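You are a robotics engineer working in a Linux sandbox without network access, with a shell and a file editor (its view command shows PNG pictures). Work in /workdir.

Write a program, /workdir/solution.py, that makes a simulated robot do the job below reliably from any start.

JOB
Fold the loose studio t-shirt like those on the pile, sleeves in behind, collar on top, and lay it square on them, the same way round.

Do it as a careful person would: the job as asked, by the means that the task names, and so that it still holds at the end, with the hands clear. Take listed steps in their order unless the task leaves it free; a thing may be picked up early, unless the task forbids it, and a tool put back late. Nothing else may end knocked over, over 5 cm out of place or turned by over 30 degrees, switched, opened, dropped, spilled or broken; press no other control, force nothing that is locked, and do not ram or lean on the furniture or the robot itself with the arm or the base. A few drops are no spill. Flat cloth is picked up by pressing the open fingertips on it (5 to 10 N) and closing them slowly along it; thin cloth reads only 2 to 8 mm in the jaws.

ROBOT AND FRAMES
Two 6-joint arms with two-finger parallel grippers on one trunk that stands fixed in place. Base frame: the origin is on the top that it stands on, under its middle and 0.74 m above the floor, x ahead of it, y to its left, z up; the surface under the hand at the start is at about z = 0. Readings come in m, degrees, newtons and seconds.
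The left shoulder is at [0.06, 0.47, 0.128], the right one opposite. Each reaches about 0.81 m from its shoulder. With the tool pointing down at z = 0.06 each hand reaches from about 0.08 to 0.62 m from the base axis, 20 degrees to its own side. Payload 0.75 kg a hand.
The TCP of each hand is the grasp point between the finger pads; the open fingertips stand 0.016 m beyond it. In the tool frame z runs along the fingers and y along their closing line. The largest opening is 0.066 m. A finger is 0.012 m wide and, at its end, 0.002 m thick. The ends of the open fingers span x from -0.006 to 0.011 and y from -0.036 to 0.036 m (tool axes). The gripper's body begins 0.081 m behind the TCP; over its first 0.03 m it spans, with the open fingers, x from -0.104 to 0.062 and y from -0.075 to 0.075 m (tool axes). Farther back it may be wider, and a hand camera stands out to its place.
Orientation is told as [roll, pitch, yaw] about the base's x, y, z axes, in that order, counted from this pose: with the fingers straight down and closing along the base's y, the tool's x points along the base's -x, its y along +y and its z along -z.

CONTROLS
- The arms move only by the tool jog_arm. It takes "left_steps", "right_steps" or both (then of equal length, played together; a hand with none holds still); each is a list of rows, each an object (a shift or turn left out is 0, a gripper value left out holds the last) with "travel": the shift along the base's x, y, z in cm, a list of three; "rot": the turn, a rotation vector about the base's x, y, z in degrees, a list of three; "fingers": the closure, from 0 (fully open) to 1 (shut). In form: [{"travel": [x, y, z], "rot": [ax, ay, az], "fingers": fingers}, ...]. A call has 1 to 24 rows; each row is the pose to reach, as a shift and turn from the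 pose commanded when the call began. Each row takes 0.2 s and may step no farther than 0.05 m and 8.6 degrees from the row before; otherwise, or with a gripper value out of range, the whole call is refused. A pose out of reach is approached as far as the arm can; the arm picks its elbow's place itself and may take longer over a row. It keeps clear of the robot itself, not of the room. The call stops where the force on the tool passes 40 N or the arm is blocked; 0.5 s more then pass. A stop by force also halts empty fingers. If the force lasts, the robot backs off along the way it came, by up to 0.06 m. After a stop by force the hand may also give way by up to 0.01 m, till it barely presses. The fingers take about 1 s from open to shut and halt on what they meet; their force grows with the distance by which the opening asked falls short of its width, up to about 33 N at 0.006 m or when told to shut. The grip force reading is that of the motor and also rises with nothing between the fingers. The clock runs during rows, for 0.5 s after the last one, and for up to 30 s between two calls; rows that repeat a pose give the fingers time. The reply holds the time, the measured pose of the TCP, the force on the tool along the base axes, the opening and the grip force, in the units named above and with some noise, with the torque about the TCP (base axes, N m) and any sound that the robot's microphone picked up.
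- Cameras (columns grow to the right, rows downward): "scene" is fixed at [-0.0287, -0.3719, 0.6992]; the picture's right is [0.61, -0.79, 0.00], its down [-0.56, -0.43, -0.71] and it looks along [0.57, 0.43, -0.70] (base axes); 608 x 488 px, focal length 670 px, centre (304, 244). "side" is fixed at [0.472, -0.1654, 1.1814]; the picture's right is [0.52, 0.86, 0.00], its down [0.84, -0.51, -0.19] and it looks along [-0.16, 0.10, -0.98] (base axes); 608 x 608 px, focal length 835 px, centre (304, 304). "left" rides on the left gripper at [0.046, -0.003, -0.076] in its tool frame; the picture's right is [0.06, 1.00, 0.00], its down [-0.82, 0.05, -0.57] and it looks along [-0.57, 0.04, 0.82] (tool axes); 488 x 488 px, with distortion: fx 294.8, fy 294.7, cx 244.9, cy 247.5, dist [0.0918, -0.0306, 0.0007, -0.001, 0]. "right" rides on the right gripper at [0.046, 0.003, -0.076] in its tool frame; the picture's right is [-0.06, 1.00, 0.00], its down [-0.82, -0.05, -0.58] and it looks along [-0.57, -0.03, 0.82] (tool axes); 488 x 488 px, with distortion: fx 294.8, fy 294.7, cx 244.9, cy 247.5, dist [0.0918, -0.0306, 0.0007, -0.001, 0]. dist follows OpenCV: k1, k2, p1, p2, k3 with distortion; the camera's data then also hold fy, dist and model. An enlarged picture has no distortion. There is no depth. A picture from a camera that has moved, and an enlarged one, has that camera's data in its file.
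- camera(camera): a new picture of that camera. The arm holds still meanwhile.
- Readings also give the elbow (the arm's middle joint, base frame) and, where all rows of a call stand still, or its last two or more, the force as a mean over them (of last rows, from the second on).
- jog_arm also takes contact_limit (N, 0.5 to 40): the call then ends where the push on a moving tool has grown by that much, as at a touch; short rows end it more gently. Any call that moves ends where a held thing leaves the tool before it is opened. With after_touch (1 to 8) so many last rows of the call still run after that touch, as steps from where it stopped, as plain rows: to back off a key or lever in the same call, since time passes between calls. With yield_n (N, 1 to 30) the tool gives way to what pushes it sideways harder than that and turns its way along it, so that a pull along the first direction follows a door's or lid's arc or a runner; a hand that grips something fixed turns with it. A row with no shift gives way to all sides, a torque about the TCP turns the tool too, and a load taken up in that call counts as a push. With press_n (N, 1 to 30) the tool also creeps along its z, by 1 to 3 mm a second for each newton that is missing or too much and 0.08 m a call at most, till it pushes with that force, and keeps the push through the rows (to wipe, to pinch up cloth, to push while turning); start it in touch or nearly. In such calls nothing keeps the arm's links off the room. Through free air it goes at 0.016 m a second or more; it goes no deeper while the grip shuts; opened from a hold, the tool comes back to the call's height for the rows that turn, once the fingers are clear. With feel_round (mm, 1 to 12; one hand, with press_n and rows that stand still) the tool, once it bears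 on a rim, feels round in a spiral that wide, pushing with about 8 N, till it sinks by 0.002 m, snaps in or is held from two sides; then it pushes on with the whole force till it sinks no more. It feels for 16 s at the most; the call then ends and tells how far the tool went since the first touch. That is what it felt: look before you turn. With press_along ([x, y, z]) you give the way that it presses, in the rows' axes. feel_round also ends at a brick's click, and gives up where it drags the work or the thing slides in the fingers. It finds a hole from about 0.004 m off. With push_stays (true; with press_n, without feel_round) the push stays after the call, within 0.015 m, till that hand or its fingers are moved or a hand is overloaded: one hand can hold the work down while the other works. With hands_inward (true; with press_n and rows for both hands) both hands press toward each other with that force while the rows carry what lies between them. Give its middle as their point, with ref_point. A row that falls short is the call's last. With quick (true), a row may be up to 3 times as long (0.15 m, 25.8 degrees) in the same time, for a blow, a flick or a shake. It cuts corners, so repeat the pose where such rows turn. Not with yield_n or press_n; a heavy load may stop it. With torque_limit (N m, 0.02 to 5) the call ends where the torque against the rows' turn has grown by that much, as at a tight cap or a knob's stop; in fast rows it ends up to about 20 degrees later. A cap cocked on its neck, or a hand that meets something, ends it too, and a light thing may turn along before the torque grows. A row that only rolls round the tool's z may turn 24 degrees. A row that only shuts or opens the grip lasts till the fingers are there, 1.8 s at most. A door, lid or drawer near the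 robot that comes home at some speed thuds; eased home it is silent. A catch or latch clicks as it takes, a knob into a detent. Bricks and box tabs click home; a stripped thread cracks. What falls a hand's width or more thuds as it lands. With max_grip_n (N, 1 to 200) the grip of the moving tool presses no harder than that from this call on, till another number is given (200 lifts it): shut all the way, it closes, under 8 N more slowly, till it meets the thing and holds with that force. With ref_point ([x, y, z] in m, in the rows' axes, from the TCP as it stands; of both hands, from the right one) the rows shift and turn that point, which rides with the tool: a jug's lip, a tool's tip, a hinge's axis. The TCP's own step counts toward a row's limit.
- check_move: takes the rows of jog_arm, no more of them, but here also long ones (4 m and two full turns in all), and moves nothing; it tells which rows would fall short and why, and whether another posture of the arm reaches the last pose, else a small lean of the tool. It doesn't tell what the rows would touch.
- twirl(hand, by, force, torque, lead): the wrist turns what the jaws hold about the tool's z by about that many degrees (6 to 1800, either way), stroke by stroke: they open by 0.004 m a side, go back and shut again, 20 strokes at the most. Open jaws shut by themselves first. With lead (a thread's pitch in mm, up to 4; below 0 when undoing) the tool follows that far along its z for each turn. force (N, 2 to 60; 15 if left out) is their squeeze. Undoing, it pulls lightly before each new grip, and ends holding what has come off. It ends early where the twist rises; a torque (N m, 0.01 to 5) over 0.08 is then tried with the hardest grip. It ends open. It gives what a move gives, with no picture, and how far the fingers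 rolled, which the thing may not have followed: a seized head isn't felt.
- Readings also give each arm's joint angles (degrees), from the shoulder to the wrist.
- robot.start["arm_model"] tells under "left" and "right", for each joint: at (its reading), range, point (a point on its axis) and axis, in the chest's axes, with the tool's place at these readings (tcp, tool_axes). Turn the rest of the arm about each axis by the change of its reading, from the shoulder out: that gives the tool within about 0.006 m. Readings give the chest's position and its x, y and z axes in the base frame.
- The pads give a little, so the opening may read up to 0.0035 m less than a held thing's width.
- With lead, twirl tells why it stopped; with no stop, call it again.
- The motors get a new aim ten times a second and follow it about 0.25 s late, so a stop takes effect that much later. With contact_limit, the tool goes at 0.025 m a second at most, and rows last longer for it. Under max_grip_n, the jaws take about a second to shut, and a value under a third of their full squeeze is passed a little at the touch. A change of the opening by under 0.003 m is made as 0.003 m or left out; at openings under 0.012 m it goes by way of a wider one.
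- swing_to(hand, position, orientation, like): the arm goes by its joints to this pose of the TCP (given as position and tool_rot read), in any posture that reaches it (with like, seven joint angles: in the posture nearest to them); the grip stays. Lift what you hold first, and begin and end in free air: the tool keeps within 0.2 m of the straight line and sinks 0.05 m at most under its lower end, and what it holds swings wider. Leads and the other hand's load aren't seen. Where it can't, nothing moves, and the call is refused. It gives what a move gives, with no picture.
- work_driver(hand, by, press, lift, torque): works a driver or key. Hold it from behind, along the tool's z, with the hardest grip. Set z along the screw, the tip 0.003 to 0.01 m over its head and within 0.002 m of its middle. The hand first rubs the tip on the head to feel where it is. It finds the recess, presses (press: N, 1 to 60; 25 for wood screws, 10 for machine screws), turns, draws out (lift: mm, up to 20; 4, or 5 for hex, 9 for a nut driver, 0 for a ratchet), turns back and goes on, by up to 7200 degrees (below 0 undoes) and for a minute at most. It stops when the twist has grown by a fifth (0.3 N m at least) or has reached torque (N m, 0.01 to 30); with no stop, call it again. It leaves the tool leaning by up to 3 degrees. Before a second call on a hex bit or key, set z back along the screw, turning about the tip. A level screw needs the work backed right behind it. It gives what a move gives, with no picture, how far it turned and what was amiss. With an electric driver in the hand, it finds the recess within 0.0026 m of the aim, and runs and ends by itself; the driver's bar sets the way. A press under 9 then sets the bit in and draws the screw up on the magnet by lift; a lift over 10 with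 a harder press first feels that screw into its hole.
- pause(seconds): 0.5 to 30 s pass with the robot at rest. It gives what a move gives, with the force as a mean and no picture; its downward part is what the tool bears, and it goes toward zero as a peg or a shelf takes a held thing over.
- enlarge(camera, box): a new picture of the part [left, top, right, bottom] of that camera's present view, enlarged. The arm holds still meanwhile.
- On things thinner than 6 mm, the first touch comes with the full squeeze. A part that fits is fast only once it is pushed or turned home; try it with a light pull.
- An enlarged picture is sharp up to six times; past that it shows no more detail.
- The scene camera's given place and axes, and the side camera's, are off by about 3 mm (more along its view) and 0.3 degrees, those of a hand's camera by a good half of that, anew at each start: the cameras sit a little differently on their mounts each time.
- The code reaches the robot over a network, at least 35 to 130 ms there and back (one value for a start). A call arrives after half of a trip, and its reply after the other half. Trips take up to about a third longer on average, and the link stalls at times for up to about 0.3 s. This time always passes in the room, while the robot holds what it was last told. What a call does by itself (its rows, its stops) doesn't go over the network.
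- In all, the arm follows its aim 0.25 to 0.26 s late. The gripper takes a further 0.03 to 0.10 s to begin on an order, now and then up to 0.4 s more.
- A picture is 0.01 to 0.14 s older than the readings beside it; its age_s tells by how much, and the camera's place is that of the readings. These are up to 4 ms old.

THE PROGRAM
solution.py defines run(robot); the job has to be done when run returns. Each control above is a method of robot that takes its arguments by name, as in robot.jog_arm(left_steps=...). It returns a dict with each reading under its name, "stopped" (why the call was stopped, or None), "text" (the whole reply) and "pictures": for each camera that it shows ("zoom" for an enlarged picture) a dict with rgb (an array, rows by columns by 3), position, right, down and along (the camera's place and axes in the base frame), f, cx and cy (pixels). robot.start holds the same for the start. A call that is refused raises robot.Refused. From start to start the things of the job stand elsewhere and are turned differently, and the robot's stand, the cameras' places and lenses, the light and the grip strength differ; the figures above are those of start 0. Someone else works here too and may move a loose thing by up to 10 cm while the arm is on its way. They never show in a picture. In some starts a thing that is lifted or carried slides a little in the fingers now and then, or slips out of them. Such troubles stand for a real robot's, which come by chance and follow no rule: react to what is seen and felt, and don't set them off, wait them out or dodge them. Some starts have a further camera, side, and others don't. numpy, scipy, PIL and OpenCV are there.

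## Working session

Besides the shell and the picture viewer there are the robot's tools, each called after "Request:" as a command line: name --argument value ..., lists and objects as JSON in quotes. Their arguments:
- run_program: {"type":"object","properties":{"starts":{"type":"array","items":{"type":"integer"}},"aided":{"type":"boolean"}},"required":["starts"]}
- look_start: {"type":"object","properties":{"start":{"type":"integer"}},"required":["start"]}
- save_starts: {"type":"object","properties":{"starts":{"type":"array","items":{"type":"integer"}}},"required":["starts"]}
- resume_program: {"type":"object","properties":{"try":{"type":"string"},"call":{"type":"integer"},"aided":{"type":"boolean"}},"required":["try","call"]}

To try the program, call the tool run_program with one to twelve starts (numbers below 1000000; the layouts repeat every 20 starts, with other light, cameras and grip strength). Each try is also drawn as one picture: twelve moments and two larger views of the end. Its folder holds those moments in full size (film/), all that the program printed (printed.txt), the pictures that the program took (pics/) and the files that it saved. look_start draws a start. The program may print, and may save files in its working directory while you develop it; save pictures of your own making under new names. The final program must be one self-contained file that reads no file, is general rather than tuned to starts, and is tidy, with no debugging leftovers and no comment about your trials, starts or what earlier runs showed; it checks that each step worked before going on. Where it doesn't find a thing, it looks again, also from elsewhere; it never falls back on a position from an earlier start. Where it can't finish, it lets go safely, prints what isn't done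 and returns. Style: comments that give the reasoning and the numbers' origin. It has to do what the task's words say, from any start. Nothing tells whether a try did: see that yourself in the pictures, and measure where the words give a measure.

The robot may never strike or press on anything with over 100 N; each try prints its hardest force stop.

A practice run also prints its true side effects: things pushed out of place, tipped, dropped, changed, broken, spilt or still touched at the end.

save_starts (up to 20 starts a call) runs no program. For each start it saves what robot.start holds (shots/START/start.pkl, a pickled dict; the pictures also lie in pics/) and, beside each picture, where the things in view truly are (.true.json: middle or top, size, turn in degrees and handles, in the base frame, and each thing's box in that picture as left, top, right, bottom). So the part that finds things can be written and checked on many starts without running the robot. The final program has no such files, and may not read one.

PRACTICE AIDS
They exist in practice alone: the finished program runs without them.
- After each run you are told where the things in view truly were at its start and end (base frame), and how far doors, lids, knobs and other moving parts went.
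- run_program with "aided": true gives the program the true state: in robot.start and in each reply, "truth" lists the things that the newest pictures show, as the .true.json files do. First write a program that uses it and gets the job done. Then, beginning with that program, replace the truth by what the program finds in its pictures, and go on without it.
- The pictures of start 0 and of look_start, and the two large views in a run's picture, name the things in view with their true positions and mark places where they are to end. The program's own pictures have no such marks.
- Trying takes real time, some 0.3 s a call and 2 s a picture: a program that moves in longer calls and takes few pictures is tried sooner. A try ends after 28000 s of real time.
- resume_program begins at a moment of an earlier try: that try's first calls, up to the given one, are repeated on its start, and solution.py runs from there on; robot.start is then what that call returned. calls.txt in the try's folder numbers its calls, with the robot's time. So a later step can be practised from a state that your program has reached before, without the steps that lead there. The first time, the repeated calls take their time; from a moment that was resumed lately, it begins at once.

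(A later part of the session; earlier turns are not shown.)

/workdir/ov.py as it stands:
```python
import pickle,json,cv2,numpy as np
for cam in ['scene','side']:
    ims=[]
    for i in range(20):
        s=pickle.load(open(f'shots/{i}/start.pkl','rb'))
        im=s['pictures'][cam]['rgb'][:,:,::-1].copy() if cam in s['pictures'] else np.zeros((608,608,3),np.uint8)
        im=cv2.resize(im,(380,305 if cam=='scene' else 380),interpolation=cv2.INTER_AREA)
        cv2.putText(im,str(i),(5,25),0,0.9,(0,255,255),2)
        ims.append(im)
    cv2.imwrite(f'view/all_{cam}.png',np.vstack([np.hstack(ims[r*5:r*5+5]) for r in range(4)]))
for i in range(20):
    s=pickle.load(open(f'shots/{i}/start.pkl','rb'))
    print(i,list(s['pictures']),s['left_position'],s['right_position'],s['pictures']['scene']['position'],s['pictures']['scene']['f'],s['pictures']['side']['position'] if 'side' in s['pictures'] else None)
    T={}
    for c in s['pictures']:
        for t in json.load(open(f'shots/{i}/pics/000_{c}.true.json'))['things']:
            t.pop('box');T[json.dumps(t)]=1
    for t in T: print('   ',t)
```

```bash
cd /workdir/dev && cat p2.py
```

```text
# ---------------------------------------------------------------- pictures


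class Shape:
    """Outline of a garment, symmetric about its length.

    half: its left half as (along, across) in mm about its middle, the collar ahead;
    levels: heights (m) at which its edge runs; give: share by which its size may differ.
    """

    def __init__(self, half, levels, give):
        corners = np.vstack([half, (np.array(half) * [1, -1])[::-1]])
        self.size, self.levels, self.give = np.ptp(corners, axis=0) / 1000, levels, give
        mask = np.zeros((1000, 1000), np.uint8)
        cv2.fillPoly(mask, [np.round((corners[:, ::-1] + 500) * 16).astype(np.int32)], 1, shift=4)
        depth = ndimage.distance_transform_edt
        self.field = np.where(mask, 1 - depth(mask), depth(1 - mask)) / 1000


# Measured in pictures from above. The strip is the flat shirt with its sides folded away.
COLLAR = [(187.5, 63.5), (199.5, 50), (191.5, 39.5), (185.5, 14.5), (185.5, 0)]
FLAT = Shape([(-199.5, 0), (-199.5, 150), (30.5, 151), (32.5, 155), (18.5, 187), (99.5, 238), (113.5, 221.5),
              (154.5, 144.5)] + COLLAR, [0.002], 0.003)
STRIP = Shape([(-199.5, 0), (-199.5, 83), (178, 83)] + COLLAR, [0.003, 0.012], 0.1)
FOLDED = [(-93, 0), (-91, 60), (-83, 80), (-70, 83), (64, 87), (76, 78), (93, 50), (91, 0)]
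PACKET = Shape(FOLDED, [0.007, 0.02], 0.15)
PILE = Shape(FOLDED, [0.018, 0.028], 0.01)
PILE_TOP = 0.041   # two shirts of 0.02 m
STACK = Shape(FOLDED, PILE.levels + [PILE_TOP + z for z in PACKET.levels], 0.01)


class Piece:
    """A shape laid on the top: its middle, the heading of its collar, and its size."""

    def __init__(self, shape, values):
        self.shape, self.values = shape, np.array(values, float)
        x, y, self.heading, self.length, self.width = values
        self.centre = np.array([x, y, 0.0])
        self.along, self.across = axes(self.heading)

    def at(self, along, across, z=0.0):
        return self.centre + along * self.along + across * self.across + z * UP

    def local(self, points):
        return (points - self.centre) @ np.array([self.along, self.across]).T

    def distance(self, points):
        """Of points from the outline; above 0 outside."""
        cells = self.local(points) * self.shape.size / [self.length, self.width] * 1000 + 500
        return ndimage.map_coordinates(self.shape.field, cells.T, order=1, mode='nearest')

    def passing(self, place, rays):
        """How far outside the piece rays from place pass."""
        return np.min([self.distance(meet(place, rays, z)) for z in self.shape.levels], 0)


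def meet(place, rays, z):
    """Where rays from place meet the level z."""
    return place + rays * ((z - place[2]) / np.minimum(rays[:, 2:], -0.01))


class View:
    """One picture: what is cloth in it, and rays (camera axes) to the cloth's edge and to its printed dots."""

    def __init__(self, camera, picture, angles):
        self.camera, self.angles = camera, angles
        self.place = np.array(picture['position'], float)
        self.axes = np.array([picture[k] for k in ('right', 'down', 'along')], float).T
        self.lens = np.array([[picture['f'], 0, picture['cx'] - 0.5],
                              [0, picture.get('fy', picture['f']), picture['cy'] - 0.5], [0, 0, 1]])
        self.dist = np.array(picture.get('dist', np.zeros(5)), float)
        smooth = cv2.GaussianBlur(picture['rgb'].astype(np.float32), (0, 0), 1.0)
        # White balance on the brightest third of the picture that is not cloth: the top and the walls.
        light = np.where(smooth[..., 2] > 1.35 * smooth[..., 0], 0, smooth.sum(2))
        colour = smooth / np.median(smooth[light >= np.percentile(light[light > 0], 60)], axis=0)
        red, blue = colour[..., 0], colour[..., 2]
        # Relative to that white the cloth has red 0.4 and blue 0.85; the robot stays under 0.4 in all.
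        cloth = (blue - red > 0.16) & (blue > 1.35 * red)
        dark = (colour.max(2) < 0.42) & (blue - red < 0.1)
        hidden = ndimage.binary_dilation(dark, np.ones((9, 9)), border_value=1)
        patches = cv2.findContours(cloth.astype(np.uint8), cv2.RETR_EXTERNAL, cv2.CHAIN_APPROX_NONE)[0]
        patches = [c for c in patches if cv2.contourArea(c) > 150]
        filled = cv2.drawContours(np.zeros(cloth.shape, np.uint8), patches, -1, 1, -1)
        self.evidence = np.where(hidden, 0, 2.0 * filled - 1)      # 1 cloth, -1 bare, 0 not seen
        edge = np.vstack([np.zeros((0, 2), int)] + [c[::6, 0] for c in patches])
        self.edge = self.rays(edge[~hidden[edge[:, 1], edge[:, 0]]])
        self.dots = self.rays(np.argwhere((filled > 0) & ~hidden & (red > blue) & (red > 0.5))[:, ::-1])

    def rays(self, pixels):
        flat = cv2.undistortPoints(pixels[:, None].astype(float), self.lens, self.dist)[:, 0] if len(pixels) else pixels
        return np.c_[flat, np.ones(len(flat))]

    def sample(self, points):
        """The evidence at points given in the camera's axes."""
        ahead = points[:, 2] > 0.7 * np.hypot(points[:, 0], points[:, 1])    # the lens model holds no wider
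        values = np.zeros(len(points))
        if ahead.any():
            pixels = cv2.projectPoints(points[ahead], np.zeros(3), np.zeros(3), self.lens, self.dist)[0][:, 0]
            values[ahead] = ndimage.map_coordinates(self.evidence, pixels.T[::-1], order=0)
        return values


def grid(x_range, y_range, cell):
    x, y = np.meshgrid(np.arange(*x_range, cell), np.arange(*y_range, cell), indexing='ij')
    return np.stack([x, y, 0 * x], -1)


class Eyes:
    """Finds garments in pictures, and from the flat shirt's outline how far off the cameras are."""

    # Spread of a camera's errors: turn (degrees) and shift (m) on its mount, then the joints' bias.
    FIXED = np.array([0.3] * 3 + [0.003] * 3)
    CARRIED = np.array([0.2] * 3 + [0.002] * 3 + [1.2, 1.2, 2.0, 3.5, 2.5, 3.5])
    PLAY = 0.4     # degrees by which a hand's camera differs from one posture to the next

    def __init__(self, robot, hands):
        self.robot, self.hands = robot, hands
        self.spread = {c: self.CARRIED if c in HANDS else self.FIXED for c in robot.start['pictures']}
        self.error = {c: 0 * s for c, s in self.spread.items()}
        self.fixed = [c for c in self.spread if c not in HANDS]
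        self.rest = {h: hands.angles(h) for h in HANDS}

    def view(self, camera, reply):
        return View(camera, reply['pictures'][camera], self.hands.angles(camera) if camera in HANDS else None)

    def look(self, *cameras):
        return [self.view(c, self.robot.camera(camera=c)) for c in cameras]

    def stand(self, view, error=None):
        """True place and axes of a view's camera."""
        error = self.error[view.camera] if error is None else error
        place, frame = view.place + view.axes @ error[3:6], view.axes @ turn(error[:3])
        if view.camera in HANDS:
            spin, shift = self.hands.arm[view.camera].misread(view.angles, error[6:])
            place, frame = spin @ place + shift, spin @ frame
        return place, frame

    def misses(self, view, pieces, error=None):
        """For each of the pieces, how far outside it the edge seen in a view runs."""
        place, frame = self.stand(view, error)
        return np.array([p.passing(place, view.edge @ frame.T) for p in pieces])

    def search(self, shape, views, headings, others=()):
        """The place that suits shape best anywhere on the top, or None if none shows a quarter of it."""
        cell, reach = 0.006, shape.size.max() * 0.6 + 0.03
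        top = grid((-0.3, 1.0), (-0.8, 0.8), cell)
        points = top.reshape(-1, 3)
        seen = np.zeros(len(points))
        for view in views:
            place, frame = self.stand(view)
            seen += view.sample((points + shape.levels[-1] * UP - place) @ frame)
        for other in others:
            seen[other.distance(points) < 0.01] = 0
        seen = np.sign(seen).reshape(top.shape[:2]).astype(np.float32)
        patch = grid((-reach, reach), (-reach, reach), cell)
        best, found = 0.25, None
        for heading in headings:
            # Cloth counts for it inside the outline, and against it in a rim of 0.025 m around.
            d = Piece(shape, [0, 0, heading, *shape.size]).distance(patch.reshape(-1, 3)).reshape(patch.shape[:2])
            weights = ((d < 0) * 1.0 - ((d >= 0) & (d < 0.025))).astype(np.float32)
            scores = cv2.matchTemplate(seen, weights, cv2.TM_CCORR) / np.abs(weights).sum()
            if scores.max() > best:
                corner = top[np.unravel_index(scores.argmax(), scores.shape)]
                best, found = scores.max(), Piece(shape, [*(corner[:2] + reach), heading, *shape.size])
        return found

    def fit(self, views, pieces, others=(), cameras=(), doubt=(0.05, 0.05, 20)):
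        """pieces, moved so that they give the edges seen; the cameras named are set right too.

        Edges nearer to one of the others are left out. doubt is how far off the pieces' x, y and heading may be.
        """
        own = [self.misses(v, [*pieces, *others]).argmin(0) < len(pieces) for v in views]
        spread = [np.r_[doubt, p.shape.give * p.shape.size] for p in pieces]
        spread += [self.spread[c] for c in cameras]
        spread += [np.full(2, self.PLAY if v.camera in HANDS else 0) for v in views]
        cuts = np.cumsum([len(s) for s in spread])

        def unpack(x):
            parts = iter(np.split(x * np.concatenate(spread), cuts))
            moved = [Piece(p.shape, p.values + next(parts)) for p in pieces]
            errors = {**self.error, **{c: next(parts) for c in cameras}}
            return moved, errors, [np.r_[errors[v.camera][:2] + next(parts), errors[v.camera][2:]] for v in views]

        def residuals(x, scale):
            moved, errors, per_view = unpack(x)
            d = np.concatenate([self.misses(v, moved, e).min(0)[mine] for v, e, mine in zip(views, per_view, own)])
            # The joints' biases largely cancel at the TCP, which is off by some 0.005 m only.
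            tips = [self.hands.arm[h].chain(q + errors[h][6:])[0] - self.hands.arm[h].chain(q)[0]
                    for h, q in self.rest.items() if h in cameras]
            # An edge is good to about 0.003 m; what lies much farther off than scale is something else.
            return np.r_[d / np.sqrt(1 + (d / scale) ** 2) / 0.003, np.ravel(tips) / 0.005, x]
        x = np.concatenate([np.zeros(5 * len(pieces))] + [self.error[c] / self.spread[c] for c in cameras]
                           + [np.zeros(2 * len(views))])
        for scale in (0.03, 0.008):
            # The unknowns are shifted from zero so that the solver's relative steps have a useful size.
            x = optimize.least_squares(lambda y: residuals(y - 100, scale), x + 100, diff_step=1e-4,
                                       ftol=1e-4, max_nfev=30).x - 100
        pieces, self.error, _ = unpack(x)
        self.hands.bias = {h: self.error[h][6:] for h in HANDS}
        return pieces

    def printed(self, views, piece):
        """Middle of the printed dots on piece, from its own middle (base axes), or None if none show."""
        points = []
        for view in views:
            place, frame = self.stand(view)
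            points.append(meet(place, view.dots @ frame.T, piece.shape.levels[-1]))
        points = np.vstack(points)
        points = points[piece.distance(points) < 0]
        return points.mean(0) - piece.centre if len(points) > 10 else None

    def outline(self, views, piece, others=(), rim=0.06):
        """The edge seen within rim of piece, as (along, across) from its middle."""
        points = []
        for view in views:
            place, frame = self.stand(view)
            d = self.misses(view, [piece, *others])
            rays = view.edge[(d.argmin(0) == 0) & (d[0] < rim)] @ frame.T
            # A ray grazes the piece at the level where it comes nearest to it.
            spots = np.array([meet(place, rays, z) for z in piece.shape.levels])
            points.append(spots[np.argmin([piece.distance(s) for s in spots], 0), np.arange(len(rays))])
        return piece.local(np.vstack(points))

    def aim(self, view, piece):
        """First guess at a wrist's bias: the one that lays the view's outline best on piece."""
        def cost(error):
            return np.minimum(np.abs(self.misses(view, [piece], error)), 0.04).sum()
        steps = range(-8, 9, 2)
        self.error[view.camera] = min((np.r_[np.zeros(9), a, b, c] for a in steps for b in steps for c in (-5, 0, 5)),
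                                      key=cost)

    def agreement(self, views, piece, others=(), unseen=0):
        """Share of the outline seen around piece that runs within 0.012 m of it; unseen if too little shows."""
        d = np.hstack([self.misses(v, [piece, *others]) for v in views])
        own = d[0][(d.argmin(0) == 0) & (d[0] < 0.1)]
        return np.mean(np.abs(own) < 0.012) if len(own) > 15 else unseen

    def find(self, shape, views, headings, others=()):
        piece = self.search(shape, views, headings, others)
        return piece and self.fit(views, [piece], others)[0]
```

```bash
cd /workdir/dev && cat dbg1.py x2.py; echo ------; cat hm.py; echo ------; cat rg.py; echo -----; cat uv.py; echo ----; cat fs.py; echo; diff j1.py j3.py
```

```text
# ===== practice only =====
import pickle, time
np.set_printoptions(precision=4, suppress=True, linewidth=200)
LOG = open('log.txt', 'w'); DUMP = []; TR = {}
def log(*a): print(*a, file=LOG, flush=True)
def say(*a): print(*a); log(*a)
def mm(*a): return np.round(1000 * np.hstack(a)).astype(int)
def wrapm(cls, name, after):
    f = getattr(cls, name)
    def g(self, *a, **k):
        r = f(self, *a, **k); after(self, r, *a, **k); return r
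    setattr(cls, name, g)
def _send(b, r, rows, **o):
    n = [l for l in b.reading['text'].split('\n') if not l.startswith(('left_', 'right_', 'chest', 'clock', 'left joints', 'right joints', 'stops so far', 'hardest press', 'stopped in'))]
    if b.reading['stopped'] or (n and not o): say('NOTE %.1f' % b.reading['clock'], str(b.reading['stopped'])[:80], str(n)[:150])
def _move(b, r, *ways, **k):
    log('t=%.1f' % b.reading['clock'], *[f"{h} {mm(p)} err={mm(b.tip(h)[0] - p)} w={b.width(h)} q={b.angles(h).round()}" for h, (p, _) in ways[-1].items()])
def _view(e, v, camera, reply):
    for t in reply.get('truth', []):
        if 'own_corners' in t: TR['shirt'] = t
        elif t.get('size', [0])[0] == 0.18 and t['centre'][2] > 0.02: TR['pile'] = t
    import sys
    f = sys._getframe(); tag = None
    while f and not tag:
        n = f.f_code.co_name
        if n in ('find_shirt', 'find_pile', 'take', 'stack_outline'): tag = {'stack_outline': 'inspect'}.get(n, n)
        if n == 'find_fold': tag = 'strip' if f.f_locals['laid'].shape is STRIP else 'packet'
        f = f.f_back
    DUMP.append(dict(tag=tag, camera=camera, angles=v.angles, clock=e.hands.reading['clock'], error=dict(e.error), truth=reply.get('truth'), pic={k: x for k, x in reply['pictures'][camera].items() if k != 'rgb'}))
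    pickle.dump(DUMP, open('dump.pkl', 'wb'))
def tpile():
    t = TR['pile']; return Piece(PILE, [*t['centre'][:2], (t['yaw'] + 180) % 180 - 90, 0.199, 0.18])
def rel(p, q): return np.array([(np.array(q) - p.centre) @ p.along, (np.array(q) - p.centre) @ p.across])
def tshirt(p):
    if 'shirt' not in TR: return ''
    T = TR['shirt']; return 'top %d box %s own %s neck %s' % (1000 * T['top_z'], ''.join(str(mm(rel(p, q))) for q in T['corners']), ''.join(str(mm(rel(p, q))) for q in T['own_corners']), mm(rel(p, T['neck'])))
def desc(p): return '(%d %d) %.1f L %d W %d' % (*mm(p.centre[:2]), p.heading, *mm(p.length, p.width))
def dpile(p): return '' if 'pile' not in TR else 'err %s %.1f' % (mm(rel(tpile(), p.centre)), p.heading - tpile().heading)
wrapm(Hands, 'send', _send); wrapm(Hands, 'move', _move); wrapm(Eyes, 'view', _view)
wrapm(Hands, 'pinch', lambda b, r, g, *a: (say('pinch', *[b.width(h) for h in g]), log('   tips', *[mm(b.tip(h)[0] - g[h][0]) for h in g])))
_ag = Eyes.agreement
wrapm(Eyes, 'agreement', lambda e, r, v, p, *a, **k: log('agree %.2f' % r, [(x.camera, round(float(_ag(e, [x], p, *a)), 2)) for x in v]))
wrapm(Job, 'find_shirt', lambda j, r: log('shirt', desc(r), tshirt(r), *[j.hands.bias[h].round(1) for h in HANDS]))
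wrapm(Job, 'find_pile', lambda j, r, s: (log('pile', desc(j.pile), dpile(j.pile)), TR.update(p0=j.pile, t0='pile' in TR and tpile())))
wrapm(Job, 'find_fold', lambda j, r, *a: (say('S' if r[0].shape is STRIP else 'P', *mm(r[0].length, r[0].width)), log('   ', desc(r[0]), tshirt(r[0]))))
def _inspect(j, r, *a):
    say('seen', mm(r[:, 0].min(), r[:, 0].max(), r[:, 1].max(), r[:, 1].min()))
    if 'pile' in TR:
        log('    pile', dpile(j.pile), 'truly moved', mm(rel(TR['t0'], tpile().centre)), '%.0f' % (tpile().heading - TR['t0'].heading), 'in true pile frame:', tshirt(tpile()))
wrapm(Job, 'stack_outline', _inspect)
wrapm(Arm, 'grip', lambda a, r, tip, heading: log('grip', mm(tip), round(r[0] - heading), r[1]))
LAY = np.array([(0.431, -0.164), (0.427, -0.1), (0.302, -0.11), (0.431, -0.099), (0.379, -0.144), (0.42, -0.084), (0.32, -0.099), (0.412, -0.194), (0.369, -0.095), (0.426, -0.149), (0.42, -0.146), (0.427, -0.15), (0.37, -0.194), (0.398, -0.153), (0.392, -0.082), (0.349, -0.095), (0.35, -0.132), (0.423, -0.089), (0.457, -0.147), (0.433, -0.141)])
def layout(robot):
    T = [t for t in robot.start.get('truth', []) if 'own_corners' in t]
    return int(np.argmin(np.linalg.norm(LAY - T[0]['centre'][:2], axis=1))) if T else -1
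def vary(k): pass
_run = run
def run(robot):
    import traceback
    try: import os, re; vary(int((re.findall(r'start(\d+)', os.getcwd()) or [0])[0])); _run(robot)
    except Exception: t = traceback.format_exc(); log(t); print('CRASH', t[-250:])


# practice only: one real mid-air stop in a chosen move, set off by a tiny contact_limit
def vary(k):
    import sys
    line = [798, 832, 861, 793, 615, 0][k % 6]
    say('V%d' % (k % 6))
    f0 = Hands.send; state = dict(done=False)
    def send(self, rows, **o):
        f = sys._getframe(); hit = False
        while f:
            hit |= f.f_code.co_filename == send.__code__.co_filename and f.f_lineno == line
            f = f.f_back
        if hit and not state['done'] and len(rows) > 3:
            state['done'] = True; n = len(rows) // 3
            f0(self, rows[:n])
            ran = n + f0(self, rows[n:], contact_limit=0.5)
            say('INJECTED', ran, 'of', len(rows))
            return ran
        return f0(self, rows, **o)
    Hands.send = send
------
# half-fold measures from the logs: hem slack, sleeve tips, thickness
import re,sys,glob,numpy as np
R={}
for run in sys.argv[1:]:
  for f in sorted(glob.glob(f'/workdir/runs/{run}_start*/log.txt')):
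    L=open(f).read().split('\n'); st=f.split('start')[1].split('/')[0]; v=L[0][:8]
    try:
        iS=[i for i,l in enumerate(L) if l.startswith('S ')][0]; iP=[i for i,l in enumerate(L) if l.startswith('P ')][0]
    except IndexError: print(st,'incomplete'); continue
    own=lambda l:np.array(re.findall(r'-?\d+',l.split('own')[1]),int)
    s,p=own(L[iS+1]),own(L[iP+1]); top=int(re.search(r'top (\d+)',L[iP+1])[1]); LW=[int(x) for x in L[iP].split()[1:]]
    F=[l for l in L if 'in true pile frame' in l]; ft=int(re.search(r'top (\d+)',F[-1])[1]) if F else 0
    row=[*LW,p[8]-p[0],p[8]-p[2],s[8]-s[4],s[5],s[8]-s[6],s[7],p[8]-p[4],p[5]-p[9],p[8]-p[6],p[7]-p[9],top,ft]
    R.setdefault(run+v,[]).append((st,row))
print('          L   W  hemL hemR | strip Rtip  Ltip | packet Rtip  Ltip | top final')
for v,rows in R.items():
    if len(sys.argv)<3 or v.startswith(sys.argv[-1]):
        for st,r in rows: print(st.ljust(6),*['%4d'%x for x in r])
    print(v.ljust(6)[:6],*['%4d'%x for x in np.mean([r for _,r in rows],0)],' <- mean',len(rows))
------
import re,sys,glob,numpy as np
rows=[];names=None
ints=lambda s:np.array(re.findall(r'-?\d+',s),int)
for run in sys.argv[1:]:
  for f in sorted(glob.glob(f'/workdir/runs/{run}_start*/log.txt')):
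    L=open(f).read().split('\n'); st=int(f.split('start')[1].split('/')[0])
    try:
        iS=[i for i,l in enumerate(L) if l.startswith('S ')][0]
        ish=[i for i,l in enumerate(L[:iS]) if l.startswith('shirt')]
        ip=[i for i,l in enumerate(L[:iS]) if l.startswith('pinch')][-1]
    except IndexError: continue
    sh=L[ish[-1]]; m=re.match(r'shirt \((-?\d+) (-?\d+)\) (-?[\d.]+)',sh); x,y,hd=map(float,m.groups())
    own=ints(sh.split('own')[1].split('neck')[0]); neck=ints(sh.split('neck')[1].split(']')[0])
    g=[l for l in L[:ip] if l.startswith('grip')][-1]; gs,gl=map(float,g.split(']')[1].split())
    tips=ints(L[ip+1]); w=[float(a) for a in L[ip].split()[1:]]
    s=ints(L[iS+1].split('own')[1]); W=int(L[iS].split()[2])
    # misses during the swing
    T=[l for l in L[ip:iS] if l.startswith('t=')]
    errs=[ints(l.split('right')[1].split('err=')[1].split(']')[0]) for l in T[:5]]
    rows.append(dict(run=run,st=st,lay=st%20,drawn=len(ish)>1,x=x,y=y,hd=hd,neck=neck[1],rtip0=own[5],slant=gs,lean=gl,lz=tips[2],ly=tips[1],tx=tips[3],ty=tips[4],tz=tips[5],w=1000*w[1],e1y=errs[1][1],e1z=errs[1][2],e2y=errs[2][1],e2z=errs[2][2],e3y=errs[3][1],e3z=errs[3][2],tip=s[5],W=W,neckS=s[9],hemR=s[3],hemL=s[1]))
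import pickle; pickle.dump(rows,open('/tmp/rows.pkl','wb'))
K=[k for k in rows[0] if k not in('run',)]
print('run',*[k.rjust(5) for k in K])
for r in sorted(rows,key=lambda r:(r['lay'],r['run'])): print(r['run'],*['%5d'%r[k] for k in K])
-----
# uv.py RUN starts : last look of an unaided run; the arm's bias is fitted on earlier looks with the TRUE shirt and pile places
import sys, os, importlib.util
from common import *
open('/workdir/dev/_mp.py','w').write(open('/workdir/dev/m2.py').read()+open('/workdir/dev/p2.py').read())
spec=importlib.util.spec_from_file_location('sol','/workdir/dev/_mp.py'); S=importlib.util.module_from_spec(spec); spec.loader.exec_module(S)
pre=sys.argv[1]; starts=sys.argv[2].split(','); n=int(os.environ.get('N',400)); half=0.15; per=int(os.environ.get('PER',4))
NECK={}
if os.path.exists('ends.txt'):
    for l in open('ends.txt'):
        a=l.split()
        if a: NECK[a[0]]=np.array(a[1:],float).reshape(-1,2)
def one(s):
    d=f'/workdir/runs/{pre}_start{s}'; fs=sorted(glob.glob(d+'/pics/*.png'),key=lambda f:int(os.path.basename(f).split('_')[0]))
    st,sh,pls=load(int(s)%20); t=pls[-1]; pile=S.Piece(S.PILE,[*t['centre'][:2],(t['yaw']+180)%180-90,*S.PILE.size])
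    o,u,_=frame(sh); shirt=S.Piece(S.FLAT,[*(o+0.1995*u),S.heading_of(u),*S.FLAT.size])
    class R: start=st
    H=S.Hands(R); E=S.Eyes(R,H); p0=st['pictures']['left']; tcp,rot=H.read('left'); A=np.array([p0[k] for k in ('right','down','along')]).T
    mR=rot.T@A; mp=rot.T@(np.array(p0['position'])-tcp)
    def view(f):
        p=loadpic(f); r=np.array([p[k] for k in ('right','down','along')]).T@mR.T; c=p['position']-r@mp; q=H.angles('left')
        for w in S.between({0:(tcp,rot)},{0:(c,r)},0.02): q=H.arm['left'].follow(q,*w[0])
        return S.View('left',p,q)
    sc=[i for i,f in enumerate(fs) if 'scene' in f]; early=[f for f in fs[:sc[2]] if 'left' in f]
    bare=[f for f in fs[sc[-2]:sc[-1]] if 'left' in f][-1:]; last=[f for f in fs if 'left' in f][-1]
    V=[view(f) for f in early+bare]; E.aim(V[1],shirt)
    E.fit(V,[shirt,pile],cameras=['left'],doubt=(2e-4,2e-4,0.05)); E.fit(V,[shirt,pile],cameras=['left'],doubt=(2e-4,2e-4,0.05))
    w=view(last); pl,fr=E.stand(w); p=loadpic(last); p.update(position=pl,right=fr[:,0],down=fr[:,1],along=fr[:,2])
    im=ortho(p,pile.centre[:2],pile.along[:2],pile.across[:2],(-half,half),(-half,half),2*half/n,0.055)[:n,:n,::-1].copy()
    im=np.clip(im*(225/np.percentile(im,90)),0,255).astype(np.uint8)
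    px=lambda a,b:(int(n/2-b*n/2/half),int(n/2-a*n/2/half))
    cv2.rectangle(im,px(0.0995,0.09),px(-0.0995,-0.09),(0,200,0),1); cv2.rectangle(im,px(0.1245,0.115),px(-0.1245,-0.115),(0,0,255),1)
    txt=''
    if s in NECK:
        q=pile.local(np.c_[NECK[s],np.zeros(len(NECK[s]))]); cv2.circle(im,px(*q[1]),4,(0,255,255),2); txt='true middle, neck %s'%np.round(1000*q).astype(int).tolist()
    to=pile.local(pl[None])[0]; to=0.03*to/np.linalg.norm(to); cv2.arrowedLine(im,(35,n-35),(int(35-to[1]*900),int(n-35-to[0]*900)),(0,0,255),1)
    cv2.putText(im,f'{s} tilt {np.degrees(np.arccos(S.unit(pl-pile.at(0,0,0.055))[2])):.0f}',(4,16),0,0.55,(0,0,255),1)
    o=E.outline([w],S.Piece(S.STACK,pile.values),rim=0.15)
    return im,f"{s} outline back/front/left/right {np.round(1000*np.array([o[:,0].min(),o[:,0].max(),o[:,1].max(),o[:,1].min()])).astype(int)} {txt}"
from multiprocessing import Pool
with Pool(4) as P: out=P.map(one,starts)
ims=[a for a,_ in out]; print('\n'.join(b for _,b in out))
while len(ims)%per: ims.append(ims[0]*0)
cv2.imwrite('/workdir/view/m.png',np.vstack([np.hstack(ims[i:i+per]) for i in range(0,len(ims),per)]))
----
# final place in the true pile frame
import re,sys,glob,numpy as np
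rows=[]
for run in sys.argv[1:]:
    for f in sorted(glob.glob(f'/workdir/runs/{run}_start*/log.txt')):
        F=[l for l in open(f) if 'in true pile frame' in l]
        if not F: continue
        l=F[-1]; b=np.array(re.findall(r'-?\d+',l.split('box')[1].split('own')[0]),int).reshape(4,2)
        n=np.array(re.findall(r'-?\d+',l.split('neck')[1]),int); st=int(f.split('start')[1].split('/')[0])
        b=b[np.argsort(b[:,0])]; bk=b[:2][np.argsort(-b[:2,1])]; fr=b[2:][np.argsort(-b[2:,1])]
        rows.append([st%20,*n,*bk.ravel(),*fr.ravel(),st])
r=np.array(rows); r=r[np.argsort(r[:,0],kind='stable')]
print('lay neck | back L, back R, front L, front R')
for k in np.unique(r[:,0]): print(k,len(r[r[:,0]==k]),r[r[:,0]==k][:,1:-1].mean(0).round().astype(int))
print('mean',r[:,1:-1].mean(0).round(),'\nsd  ',r[:,1:-1].std(0).round(),'\nmin ',r[:,1:-1].min(0),'\nmax ',r[:,1:-1].max(0))

17c17
< PINS = {'left': (-0.1835, 0.075), 'right': (0.1585, 0.068)}
---
> PINS = {'left': (-0.1835, 0.075), 'right': (0.1585, 0.069)}
26,27c26,27
<     'right': [(0.06, 0.297), (-0.034, 0.217), (-0.095, 0.168), (-0.132, 0.14), (-0.1, 0.137),
<               (-0.061, 0.116), (-0.026, 0.098), (0.008, 0.07), (0.038, 0.041), (0.063, 0.016)]}
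---
>     'right': [(0.06, 0.297), (-0.034, 0.217), (-0.095, 0.168), (-0.133, 0.139), (-0.102, 0.136),
>               (-0.063, 0.115), (-0.028, 0.098), (0.006, 0.07), (0.035, 0.041), (0.06, 0.016)]}
110,111c110,111
<         laid = self.fold
<         for attempt in range(ATTEMPTS):
---
>         eyes, laid = self.eyes, self.fold
>         for _ in range(ATTEMPTS):
113,118c113,121
<             views = self.watch('left' if attempt == 2 else 'right', target, distance)
<             piece = self.eyes.find(laid.shape, views, laid.heading + np.arange(-40, 41, 10), [self.pile])
<             if piece and self.eyes.agreement(views, piece, [self.pile]) > 0.5:
<                 self.fold = piece
<                 if np.linalg.norm(piece.centre - target) < 0.05:
<                     return piece, self.eyes.outline(views, piece, [self.pile])
---
>             # The errors of several views largely cancel in the fit; the outline is taken from the steepest.
>             views = self.watch('left', target, distance) + eyes.look(*eyes.fixed)
>             steep = self.watch('right', target, distance)
>             piece = eyes.find(laid.shape, views + steep, laid.heading + np.arange(-40, 41, 10), [self.pile])
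>             if piece is None:
>                 continue
>             self.fold = piece
>             if np.linalg.norm(piece.centre - target) < 0.05 and eyes.agreement(steep, piece, [self.pile]) > 0.5:
>                 return piece, eyes.outline(steep, piece, [self.pile])
149c152,153
<         self.taken = {h: (np.r_[hands.tip(h)[0][:2], tip[2]], rot) for h, (tip, rot) in grips.items()}
---
>         touched = {h: hands.tip(h)[0] for h in grips}
>         self.taken = {h: (np.r_[touched[h][:2], tip[2]], rot) for h, (tip, rot) in grips.items()}
154c158
<         return {h: tip for h, (tip, _) in self.taken.items()}
---
>         return touched
219a224,226
>         # Pressed on the flat shirt a hand reads 0.005 m high. Half of any difference is an error of its height,
>         # which would shift the fold line; the other half is the joints' give.
>         raised = {h: np.clip((taken[h][2] - 0.005) / 2, -0.004, 0.004) for h in HANDS}
231c238
<                 way[h] = (centre + pins[h] * along + side * across + z * UP, rot)
---
>                 way[h] = (centre + pins[h] * along + side * across + (z + raised[h]) * UP, rot)
252,253c259,260
<         # The collar half is made as long as the pile, less what the fold's rounding adds.
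<         ahead = strip.length / 2 - 0.191 + shift
---
>         # The collar half is made a little the longer one, so that it covers the hem.
>         ahead = shift - 0.004
260c267
<         reach = np.linalg.norm(taken['left'] - taken['right']) / 2
---
>         reach = np.linalg.norm((taken['left'] - taken['right'])[:2]) / 2
273c280
<         hands.move(held(0.1, 0.192), held(0.028, 0.15, 6), held(-0.025, 0.095, 12), held(-0.06, 0.042, 12),
---
>         hands.move(held(0.175, 0.185), held(0.1, 0.155, 4), held(0.02, 0.11, 9), held(-0.06, 0.042, 12),
```

```bash
cd /workdir/dev && ls ../runs | sed 's/_start.*//' | sort | uniq -c | tail -15; for r in 026 027 028 031 032 033 034 035 036 037; do echo "== $r"; python3 hm.py $r 2>/dev/null | grep mean; python3 fs.py $r 2>/dev/null | tail -4; done
```

```text
     12 023
     12 024
     12 025
     12 026
     12 027
     12 028
     12 029
     12 030
     12 031
     12 032
     12 033
      1 034
      1 035
     12 036
     12 037
== 026
026w 0  189  162   20   22   82   62   83  -63   56   25   63  -59   40   80  <- mean 6
026w -  197  169   32   42   88   64   77  -59   63   16   52  -55   41   76  <- mean 3
026w 1  192  160    7   17   85   66   79  -59   61   45   69  -56   37   73  <- mean 2
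026w -  192  165   25   29   78   63   75  -55   54   24   65  -68   45   87  <- mean 1
mean [ 91.  -4. -93.  68. -96. -78.  84.  70.  83. -89.] 
sd   [ 5.  8.  7. 13.  4. 14. 10. 13. 11. 12.] 
min  [  80  -17 -103   48 -106 -104   61   45   64 -110] 
max  [ 99  11 -82  91 -91 -52 104  92  99 -62]
== 027
027pat  188  172   19   35   84   58   77  -66   56   13   55  -46   45   77  <- mean 6
027pat  187  172   25   27   86   63   78  -68   58   23   52  -53   44   77  <- mean 6
mean [ 94.   4. -92.  70. -92. -80.  79.  85.  82. -89.] 
sd   [ 5. 15.  9.  5.  9.  3. 13. 10. 12.  9.] 
min  [  89  -19 -101   60 -110  -84   58   71   63 -106] 
max  [106  30 -73  77 -77 -72 114 102 109 -72]
== 028
028pat  188  173   17   31   87   56   80  -62   57    9   52  -44   45   77  <- mean 6
028pat  186  167   16   24   85   57   74  -62   66   35   51  -46   42   79  <- mean 6
mean [ 96.  -4. -85.  68. -88. -82.  83.  75.  90. -86.] 
sd   [11. 20. 12. 15. 11. 19. 12. 21. 12. 24.] 
min  [  81  -48  -98   27  -98 -138   64   28   70 -152] 
max  [121  24 -51  88 -64 -66 102 109 108 -62]
== 031
031E    192  173    7   14   89   53   77  -62   50    1   56  -50   41   76  <- mean 6
031F    194  172   13   16   89   57   75  -63   54   12   58  -55   39   76  <- mean 6
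mean [ 91.  13. -87.  79. -91. -76.  80.  86.  75. -91.] 
sd   [ 9. 10.  9.  8.  7.  9. 10. 13. 13. 14.] 
min  [  78   -1  -99   57 -102  -92   55   58   59 -108] 
max  [107  40 -68  91 -75 -64  97 104 105 -63]
== 032
032G    194  169   21   20   88   65   76  -62   59   38   47  -39   38   76  <- mean 6
032R    196  174   20   27   87   57   82  -56   49    8   50  -48   39   73  <- mean 6
mean [ 95.   7. -89.  84. -95. -68.  82.  90.  80. -90.] 
sd   [ 8. 14.  9.  9.  5.  9. 11. 12. 13. 13.] 
min  [  80  -19 -107   71 -103  -84   67   74   56 -107] 
max  [110  37 -70 101 -86 -46 100 109 105 -65]
== 033
033t=2  196  164   19   20   85   68   77  -55   41   20   55  -51   38   74  <- mean 2
033t=2  196  166   15   20   87   64   74  -60   53   35   48  -47   39   74  <- mean 4
033t=2  196  174   13   25   86   55   73  -66   51   19   37  -34   39   74  <- mean 2
033t=2  198  167   19   21   92   65   74  -56   63   41   59  -53   38   72  <- mean 3
mean [ 92.   4. -91.  77. -94. -71.  81.  86.  81. -84.] 
sd   [ 9.  6. 11.  7.  7.  7. 10.  5.  9. 12.] 
min  [  82   -5 -112   71 -102  -84   71   75   70 -106] 
max  [110  14 -70  92 -76 -61 106  94  99 -57]
== 034
== 035
== 036
036V0   194  165   17   20   96   63   76  -64   71   44   66  -49   37   75  <- mean 3
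036V1   192  167    8    3   86   65   68  -60   50   38   48  -45   34   74  <- mean 2
036V2   199  169   26   22   96   61   73  -64   52   12   52  -42   38   76  <- mean 2
036V3   197  167   33   27   85   68   71  -65   58   48   27  -18   37   76  <- mean 1
036V4   191  187   12   24   94   54   79  -58   64   -8   33  -16   49   74  <- mean 1
036V5   195  168    1    6   89   61   78  -61   54   13   63  -59   38   79  <- mean 3
mean [ 91.   5. -89.  80. -95. -73.  80.  86.  82. -84.] 
sd   [ 8. 10.  8.  3.  5.  6.  9. 10. 10. 11.] 
min  [  78  -13  -97   76 -104  -88   61   68   60 -102] 
max  [109  23 -69  88 -86 -65  92 102  97 -66]
== 037
037t=2  194  182   17   28   88   60   78  -56   49   -5   53  -51   40   75  <- mean 6
037t=2  197  169   32   28   95   66   70  -61   61   33   41  -34   37   76  <- mean 3
037t=2  192  183   20   26   94   49   81  -59   58    4   44  -35   42   74  <- mean 1
037t=2  197  171   23   31   97   67   70  -51   49   26   43  -46   37   73  <- mean 1
037t=2  194  182   21   23   94   52   78  -47   58   -1   71  -54   44   77  <- mean 1
mean [ 95.   7. -88.  83. -97. -70.  87.  85.  72. -93.] 
sd   [ 5. 14.  7.  7.  5.  7.  8.  8. 17. 12.] 
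min  [  87  -11 -100   74 -106  -82   72   72   39 -108] 
max  [106  37 -71  96 -88 -57  98  95 105 -71]
```

```bash
cd /workdir/dev && cat ov.py; ls ../runs | grep ^033 | sed 's/.*start//' | paste -sd,; python3 ov.py 033 $(ls ../runs | grep ^033 | sed 's/.*start//' | paste -sd,) 0.15 left:-1:P; diff j2.py j3.py
```

```text
# ov.py RUN starts half spec... ; spec = cam:k:(x,y,z|P|R) using the run's calibrated camera
import sys, os, importlib.util
from common import *
spec=importlib.util.spec_from_file_location('sol','/workdir/dev/_mp.py'); 
open('/workdir/dev/_mp.py','w').write(open('/workdir/dev/m2.py').read()+open('/workdir/dev/p2.py').read())
S=importlib.util.module_from_spec(spec); spec.loader.exec_module(S)
class Run:
    def __init__(s,pre,st):
        s.dir=f'/workdir/runs/{pre}_start{st}'; s.D=pickle.load(open(s.dir+'/dump.pkl','rb'))
        fs=[f for f in sorted(glob.glob(s.dir+'/pics/*.png')) if not os.path.basename(f).startswith('000')]
        for d,f in zip(s.D,fs): d['file']=f; assert d['camera'] in f
        class R: start=load(int(st)%20)[0]
        s.hands=S.Hands(R); s.eyes=S.Eyes(R,s.hands)
    def pick(s,cam,k):
        if k[0].isalpha():
            tag=k.rstrip('-0123456789'); k=k[len(tag):] or '0'
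            return [d for d in s.D if d['camera']==cam and d.get('tag')==tag][int(k)]
        return [d for d in s.D if d['camera']==cam][int(k)]
    def view(s,d):
        p=loadpic(d['file']); s.eyes.error=dict(d['error']); return S.View(d['camera'],p,d['angles'])
    def pic(s,d):
        p=loadpic(d['file']); v=S.View.__new__(S.View); v.camera=d['camera']; v.angles=d['angles']; v.place=p['position']; v.axes=np.array([p[k] for k in ('right','down','along')]).T
        pl,fr=s.eyes.stand(v,d['error'][d['camera']]); p.update(position=pl,right=fr[:,0],down=fr[:,1],along=fr[:,2]); return p
    def truth(s,d):
        sh=pl=None
        for e in s.D:
            for t in e['truth'] or []:
                if 'own_corners' in t: sh=t
                elif t.get('size',[0])[0]==0.18 and t['centre'][2]>0.02: pl=t
            if e is d: break
        return sh,pl
if __name__=='__main__':
  pre=sys.argv[1]; starts=sys.argv[2].split(','); half=float(sys.argv[3]); per=int(os.environ.get('PER',6)); n=int(os.environ.get('N',300)); blocks=[]
  RS={s:Run(pre,s) for s in starts}
  for b0 in range(0,len(starts),per):
    for sp in sys.argv[4:]:
      cam,k,where=sp.split(':'); row=[]
      for s in starts[b0:b0+per]:
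        im=np.zeros((n,n,3),np.uint8)
        try:
            R=RS[s]; d=R.pick(cam,k); p=R.pic(d); yaw=0; sh,pl=R.truth(d)
            if where=='P':
                pl=pl or load(int(s)%20)[2][-1]; c=np.array(pl['centre'][:2]); z=0.055; yaw=(pl['yaw']+180)%180-90
            elif where!='R': c=np.array([float(x) for x in where.split(',')]); z=c[2]; c=c[:2]
            if where=='R': im=cv2.resize(p['rgb'][:,:,::-1],(n,n),interpolation=cv2.INTER_AREA)
            else:
                t=np.radians(yaw); u=np.array([np.cos(t),np.sin(t)]); v=np.array([-u[1],u[0]])
                im=ortho(p,c,u,v,(-half,half),(-half,half),2*half/n,z)[:n,:n,::-1].copy()
            im=np.clip(im*(215/np.percentile(im,90)),0,255).astype(np.uint8)
            if where!='R':
                px=lambda q:(int(n/2-(np.array(q[:2])-c)@v*n/2/half),int(n/2-(np.array(q[:2])-c)@u*n/2/half))
                if where=='P': cv2.rectangle(im,px(c+0.0995*u+0.09*v),px(c-0.0995*u-0.09*v),(0,200,0),1)
                if sh:
                    for j,q in enumerate(sh['own_corners']): cv2.circle(im,px(q),3,[(0,0,255),(0,0,255),(0,255,255),(0,255,255)][j],1)
            var=open(R.dir+'/printed.txt').readline().strip()
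            cv2.putText(im,s+' '+var[:12],(4,16),0,0.5,(0,0,255),1)
        except IndexError: pass
        row.append(im)
      while len(row)<per: row.append(row[0]*0)
      blocks.append(np.hstack(row))
  cv2.imwrite('/workdir/view/m.png',np.vstack(blocks))
1300,1302,1305,1306,1309,1312,1313,1318,1319,1320,1322,1326
26,27c26,27
<     'right': [(0.06, 0.297), (-0.034, 0.217), (-0.096, 0.167), (-0.135, 0.137), (-0.104, 0.134),
<               (-0.065, 0.114), (-0.03, 0.097), (0.003, 0.069), (0.032, 0.04), (0.057, 0.016)]}
---
>     'right': [(0.06, 0.297), (-0.034, 0.217), (-0.095, 0.168), (-0.133, 0.139), (-0.102, 0.136),
>               (-0.063, 0.115), (-0.028, 0.098), (0.006, 0.07), (0.035, 0.041), (0.06, 0.016)]}
110,111c110,111
<         laid = self.fold
<         for attempt in range(ATTEMPTS):
---
>         eyes, laid = self.eyes, self.fold
>         for _ in range(ATTEMPTS):
113,118c113,121
<             views = self.watch('left' if attempt == 2 else 'right', target, distance)
<             piece = self.eyes.find(laid.shape, views, laid.heading + np.arange(-40, 41, 10), [self.pile])
<             if piece and self.eyes.agreement(views, piece, [self.pile]) > 0.5:
<                 self.fold = piece
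<                 if np.linalg.norm(piece.centre - target) < 0.05:
<                     return piece, self.eyes.outline(views, piece, [self.pile])
---
>             # The errors of several views largely cancel in the fit; the outline is taken from the steepest.
>             views = self.watch('left', target, distance) + eyes.look(*eyes.fixed)
>             steep = self.watch('right', target, distance)
>             piece = eyes.find(laid.shape, views + steep, laid.heading + np.arange(-40, 41, 10), [self.pile])
>             if piece is None:
>                 continue
>             self.fold = piece
>             if np.linalg.norm(piece.centre - target) < 0.05 and eyes.agreement(steep, piece, [self.pile]) > 0.5:
>                 return piece, eyes.outline(steep, piece, [self.pile])
149c152,153
<         self.taken = {h: (np.r_[hands.tip(h)[0][:2], tip[2]], rot) for h, (tip, rot) in grips.items()}
---
>         touched = {h: hands.tip(h)[0] for h in grips}
>         self.taken = {h: (np.r_[touched[h][:2], tip[2]], rot) for h, (tip, rot) in grips.items()}
154c158
<         return {h: tip for h, (tip, _) in self.taken.items()}
---
>         return touched
219a224,226
>         # Pressed on the flat shirt a hand reads 0.005 m high. Half of any difference is an error of its height,
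>         # which would shift the fold line; the other half is the joints' give.
>         raised = {h: np.clip((taken[h][2] - 0.005) / 2, -0.004, 0.004) for h in HANDS}
231c238
<                 way[h] = (centre + pins[h] * along + side * across + z * UP, rot)
---
>                 way[h] = (centre + pins[h] * along + side * across + (z + raised[h]) * UP, rot)
252,253c259,260
<         # The collar half is made as long as the pile, less what the fold's rounding adds.
<         ahead = strip.length / 2 - X['half'] + shift
---
>         # The collar half is made a little the longer one, so that it covers the hem.
>         ahead = shift - 0.004
260c267
<         reach = np.linalg.norm(taken['left'] - taken['right']) / 2
---
>         reach = np.linalg.norm((taken['left'] - taken['right'])[:2]) / 2
272,278c279,281
<         up = [held(0.07, 0.14, share=0.5), held(0.2, X['top'])]
<         down = [held(*p) for p in X['down']]
<         if X['one']:
<             hands.move(*up, *down, step=X['step'], free=False)
<         else:
<             hands.move(*up)
<             hands.move(*down, step=X['step'], free=False)
---
>         hands.move(held(0.07, 0.14, share=0.5), held(0.2, 0.215))
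>         hands.move(held(0.175, 0.185), held(0.1, 0.155, 4), held(0.02, 0.11, 9), held(-0.06, 0.042, 12),
>                    step=0.049, free=False)
312,317c315
<         if X['rel']:
<             hands.holding = set()
<             hands.move(held(-0.012, 0.064), held(-0.03, 0.068), step=0.009, gap=OPEN, free=False)
<             self.let_go(OPEN, held(-0.045, 0.075), held(-0.045, 0.12))
<         else:
<             self.let_go(0.05, held(-0.02, 0.07), held(-0.02, 0.12))
---
>         self.let_go(0.05, held(-0.02, 0.07), held(-0.02, 0.12))
```

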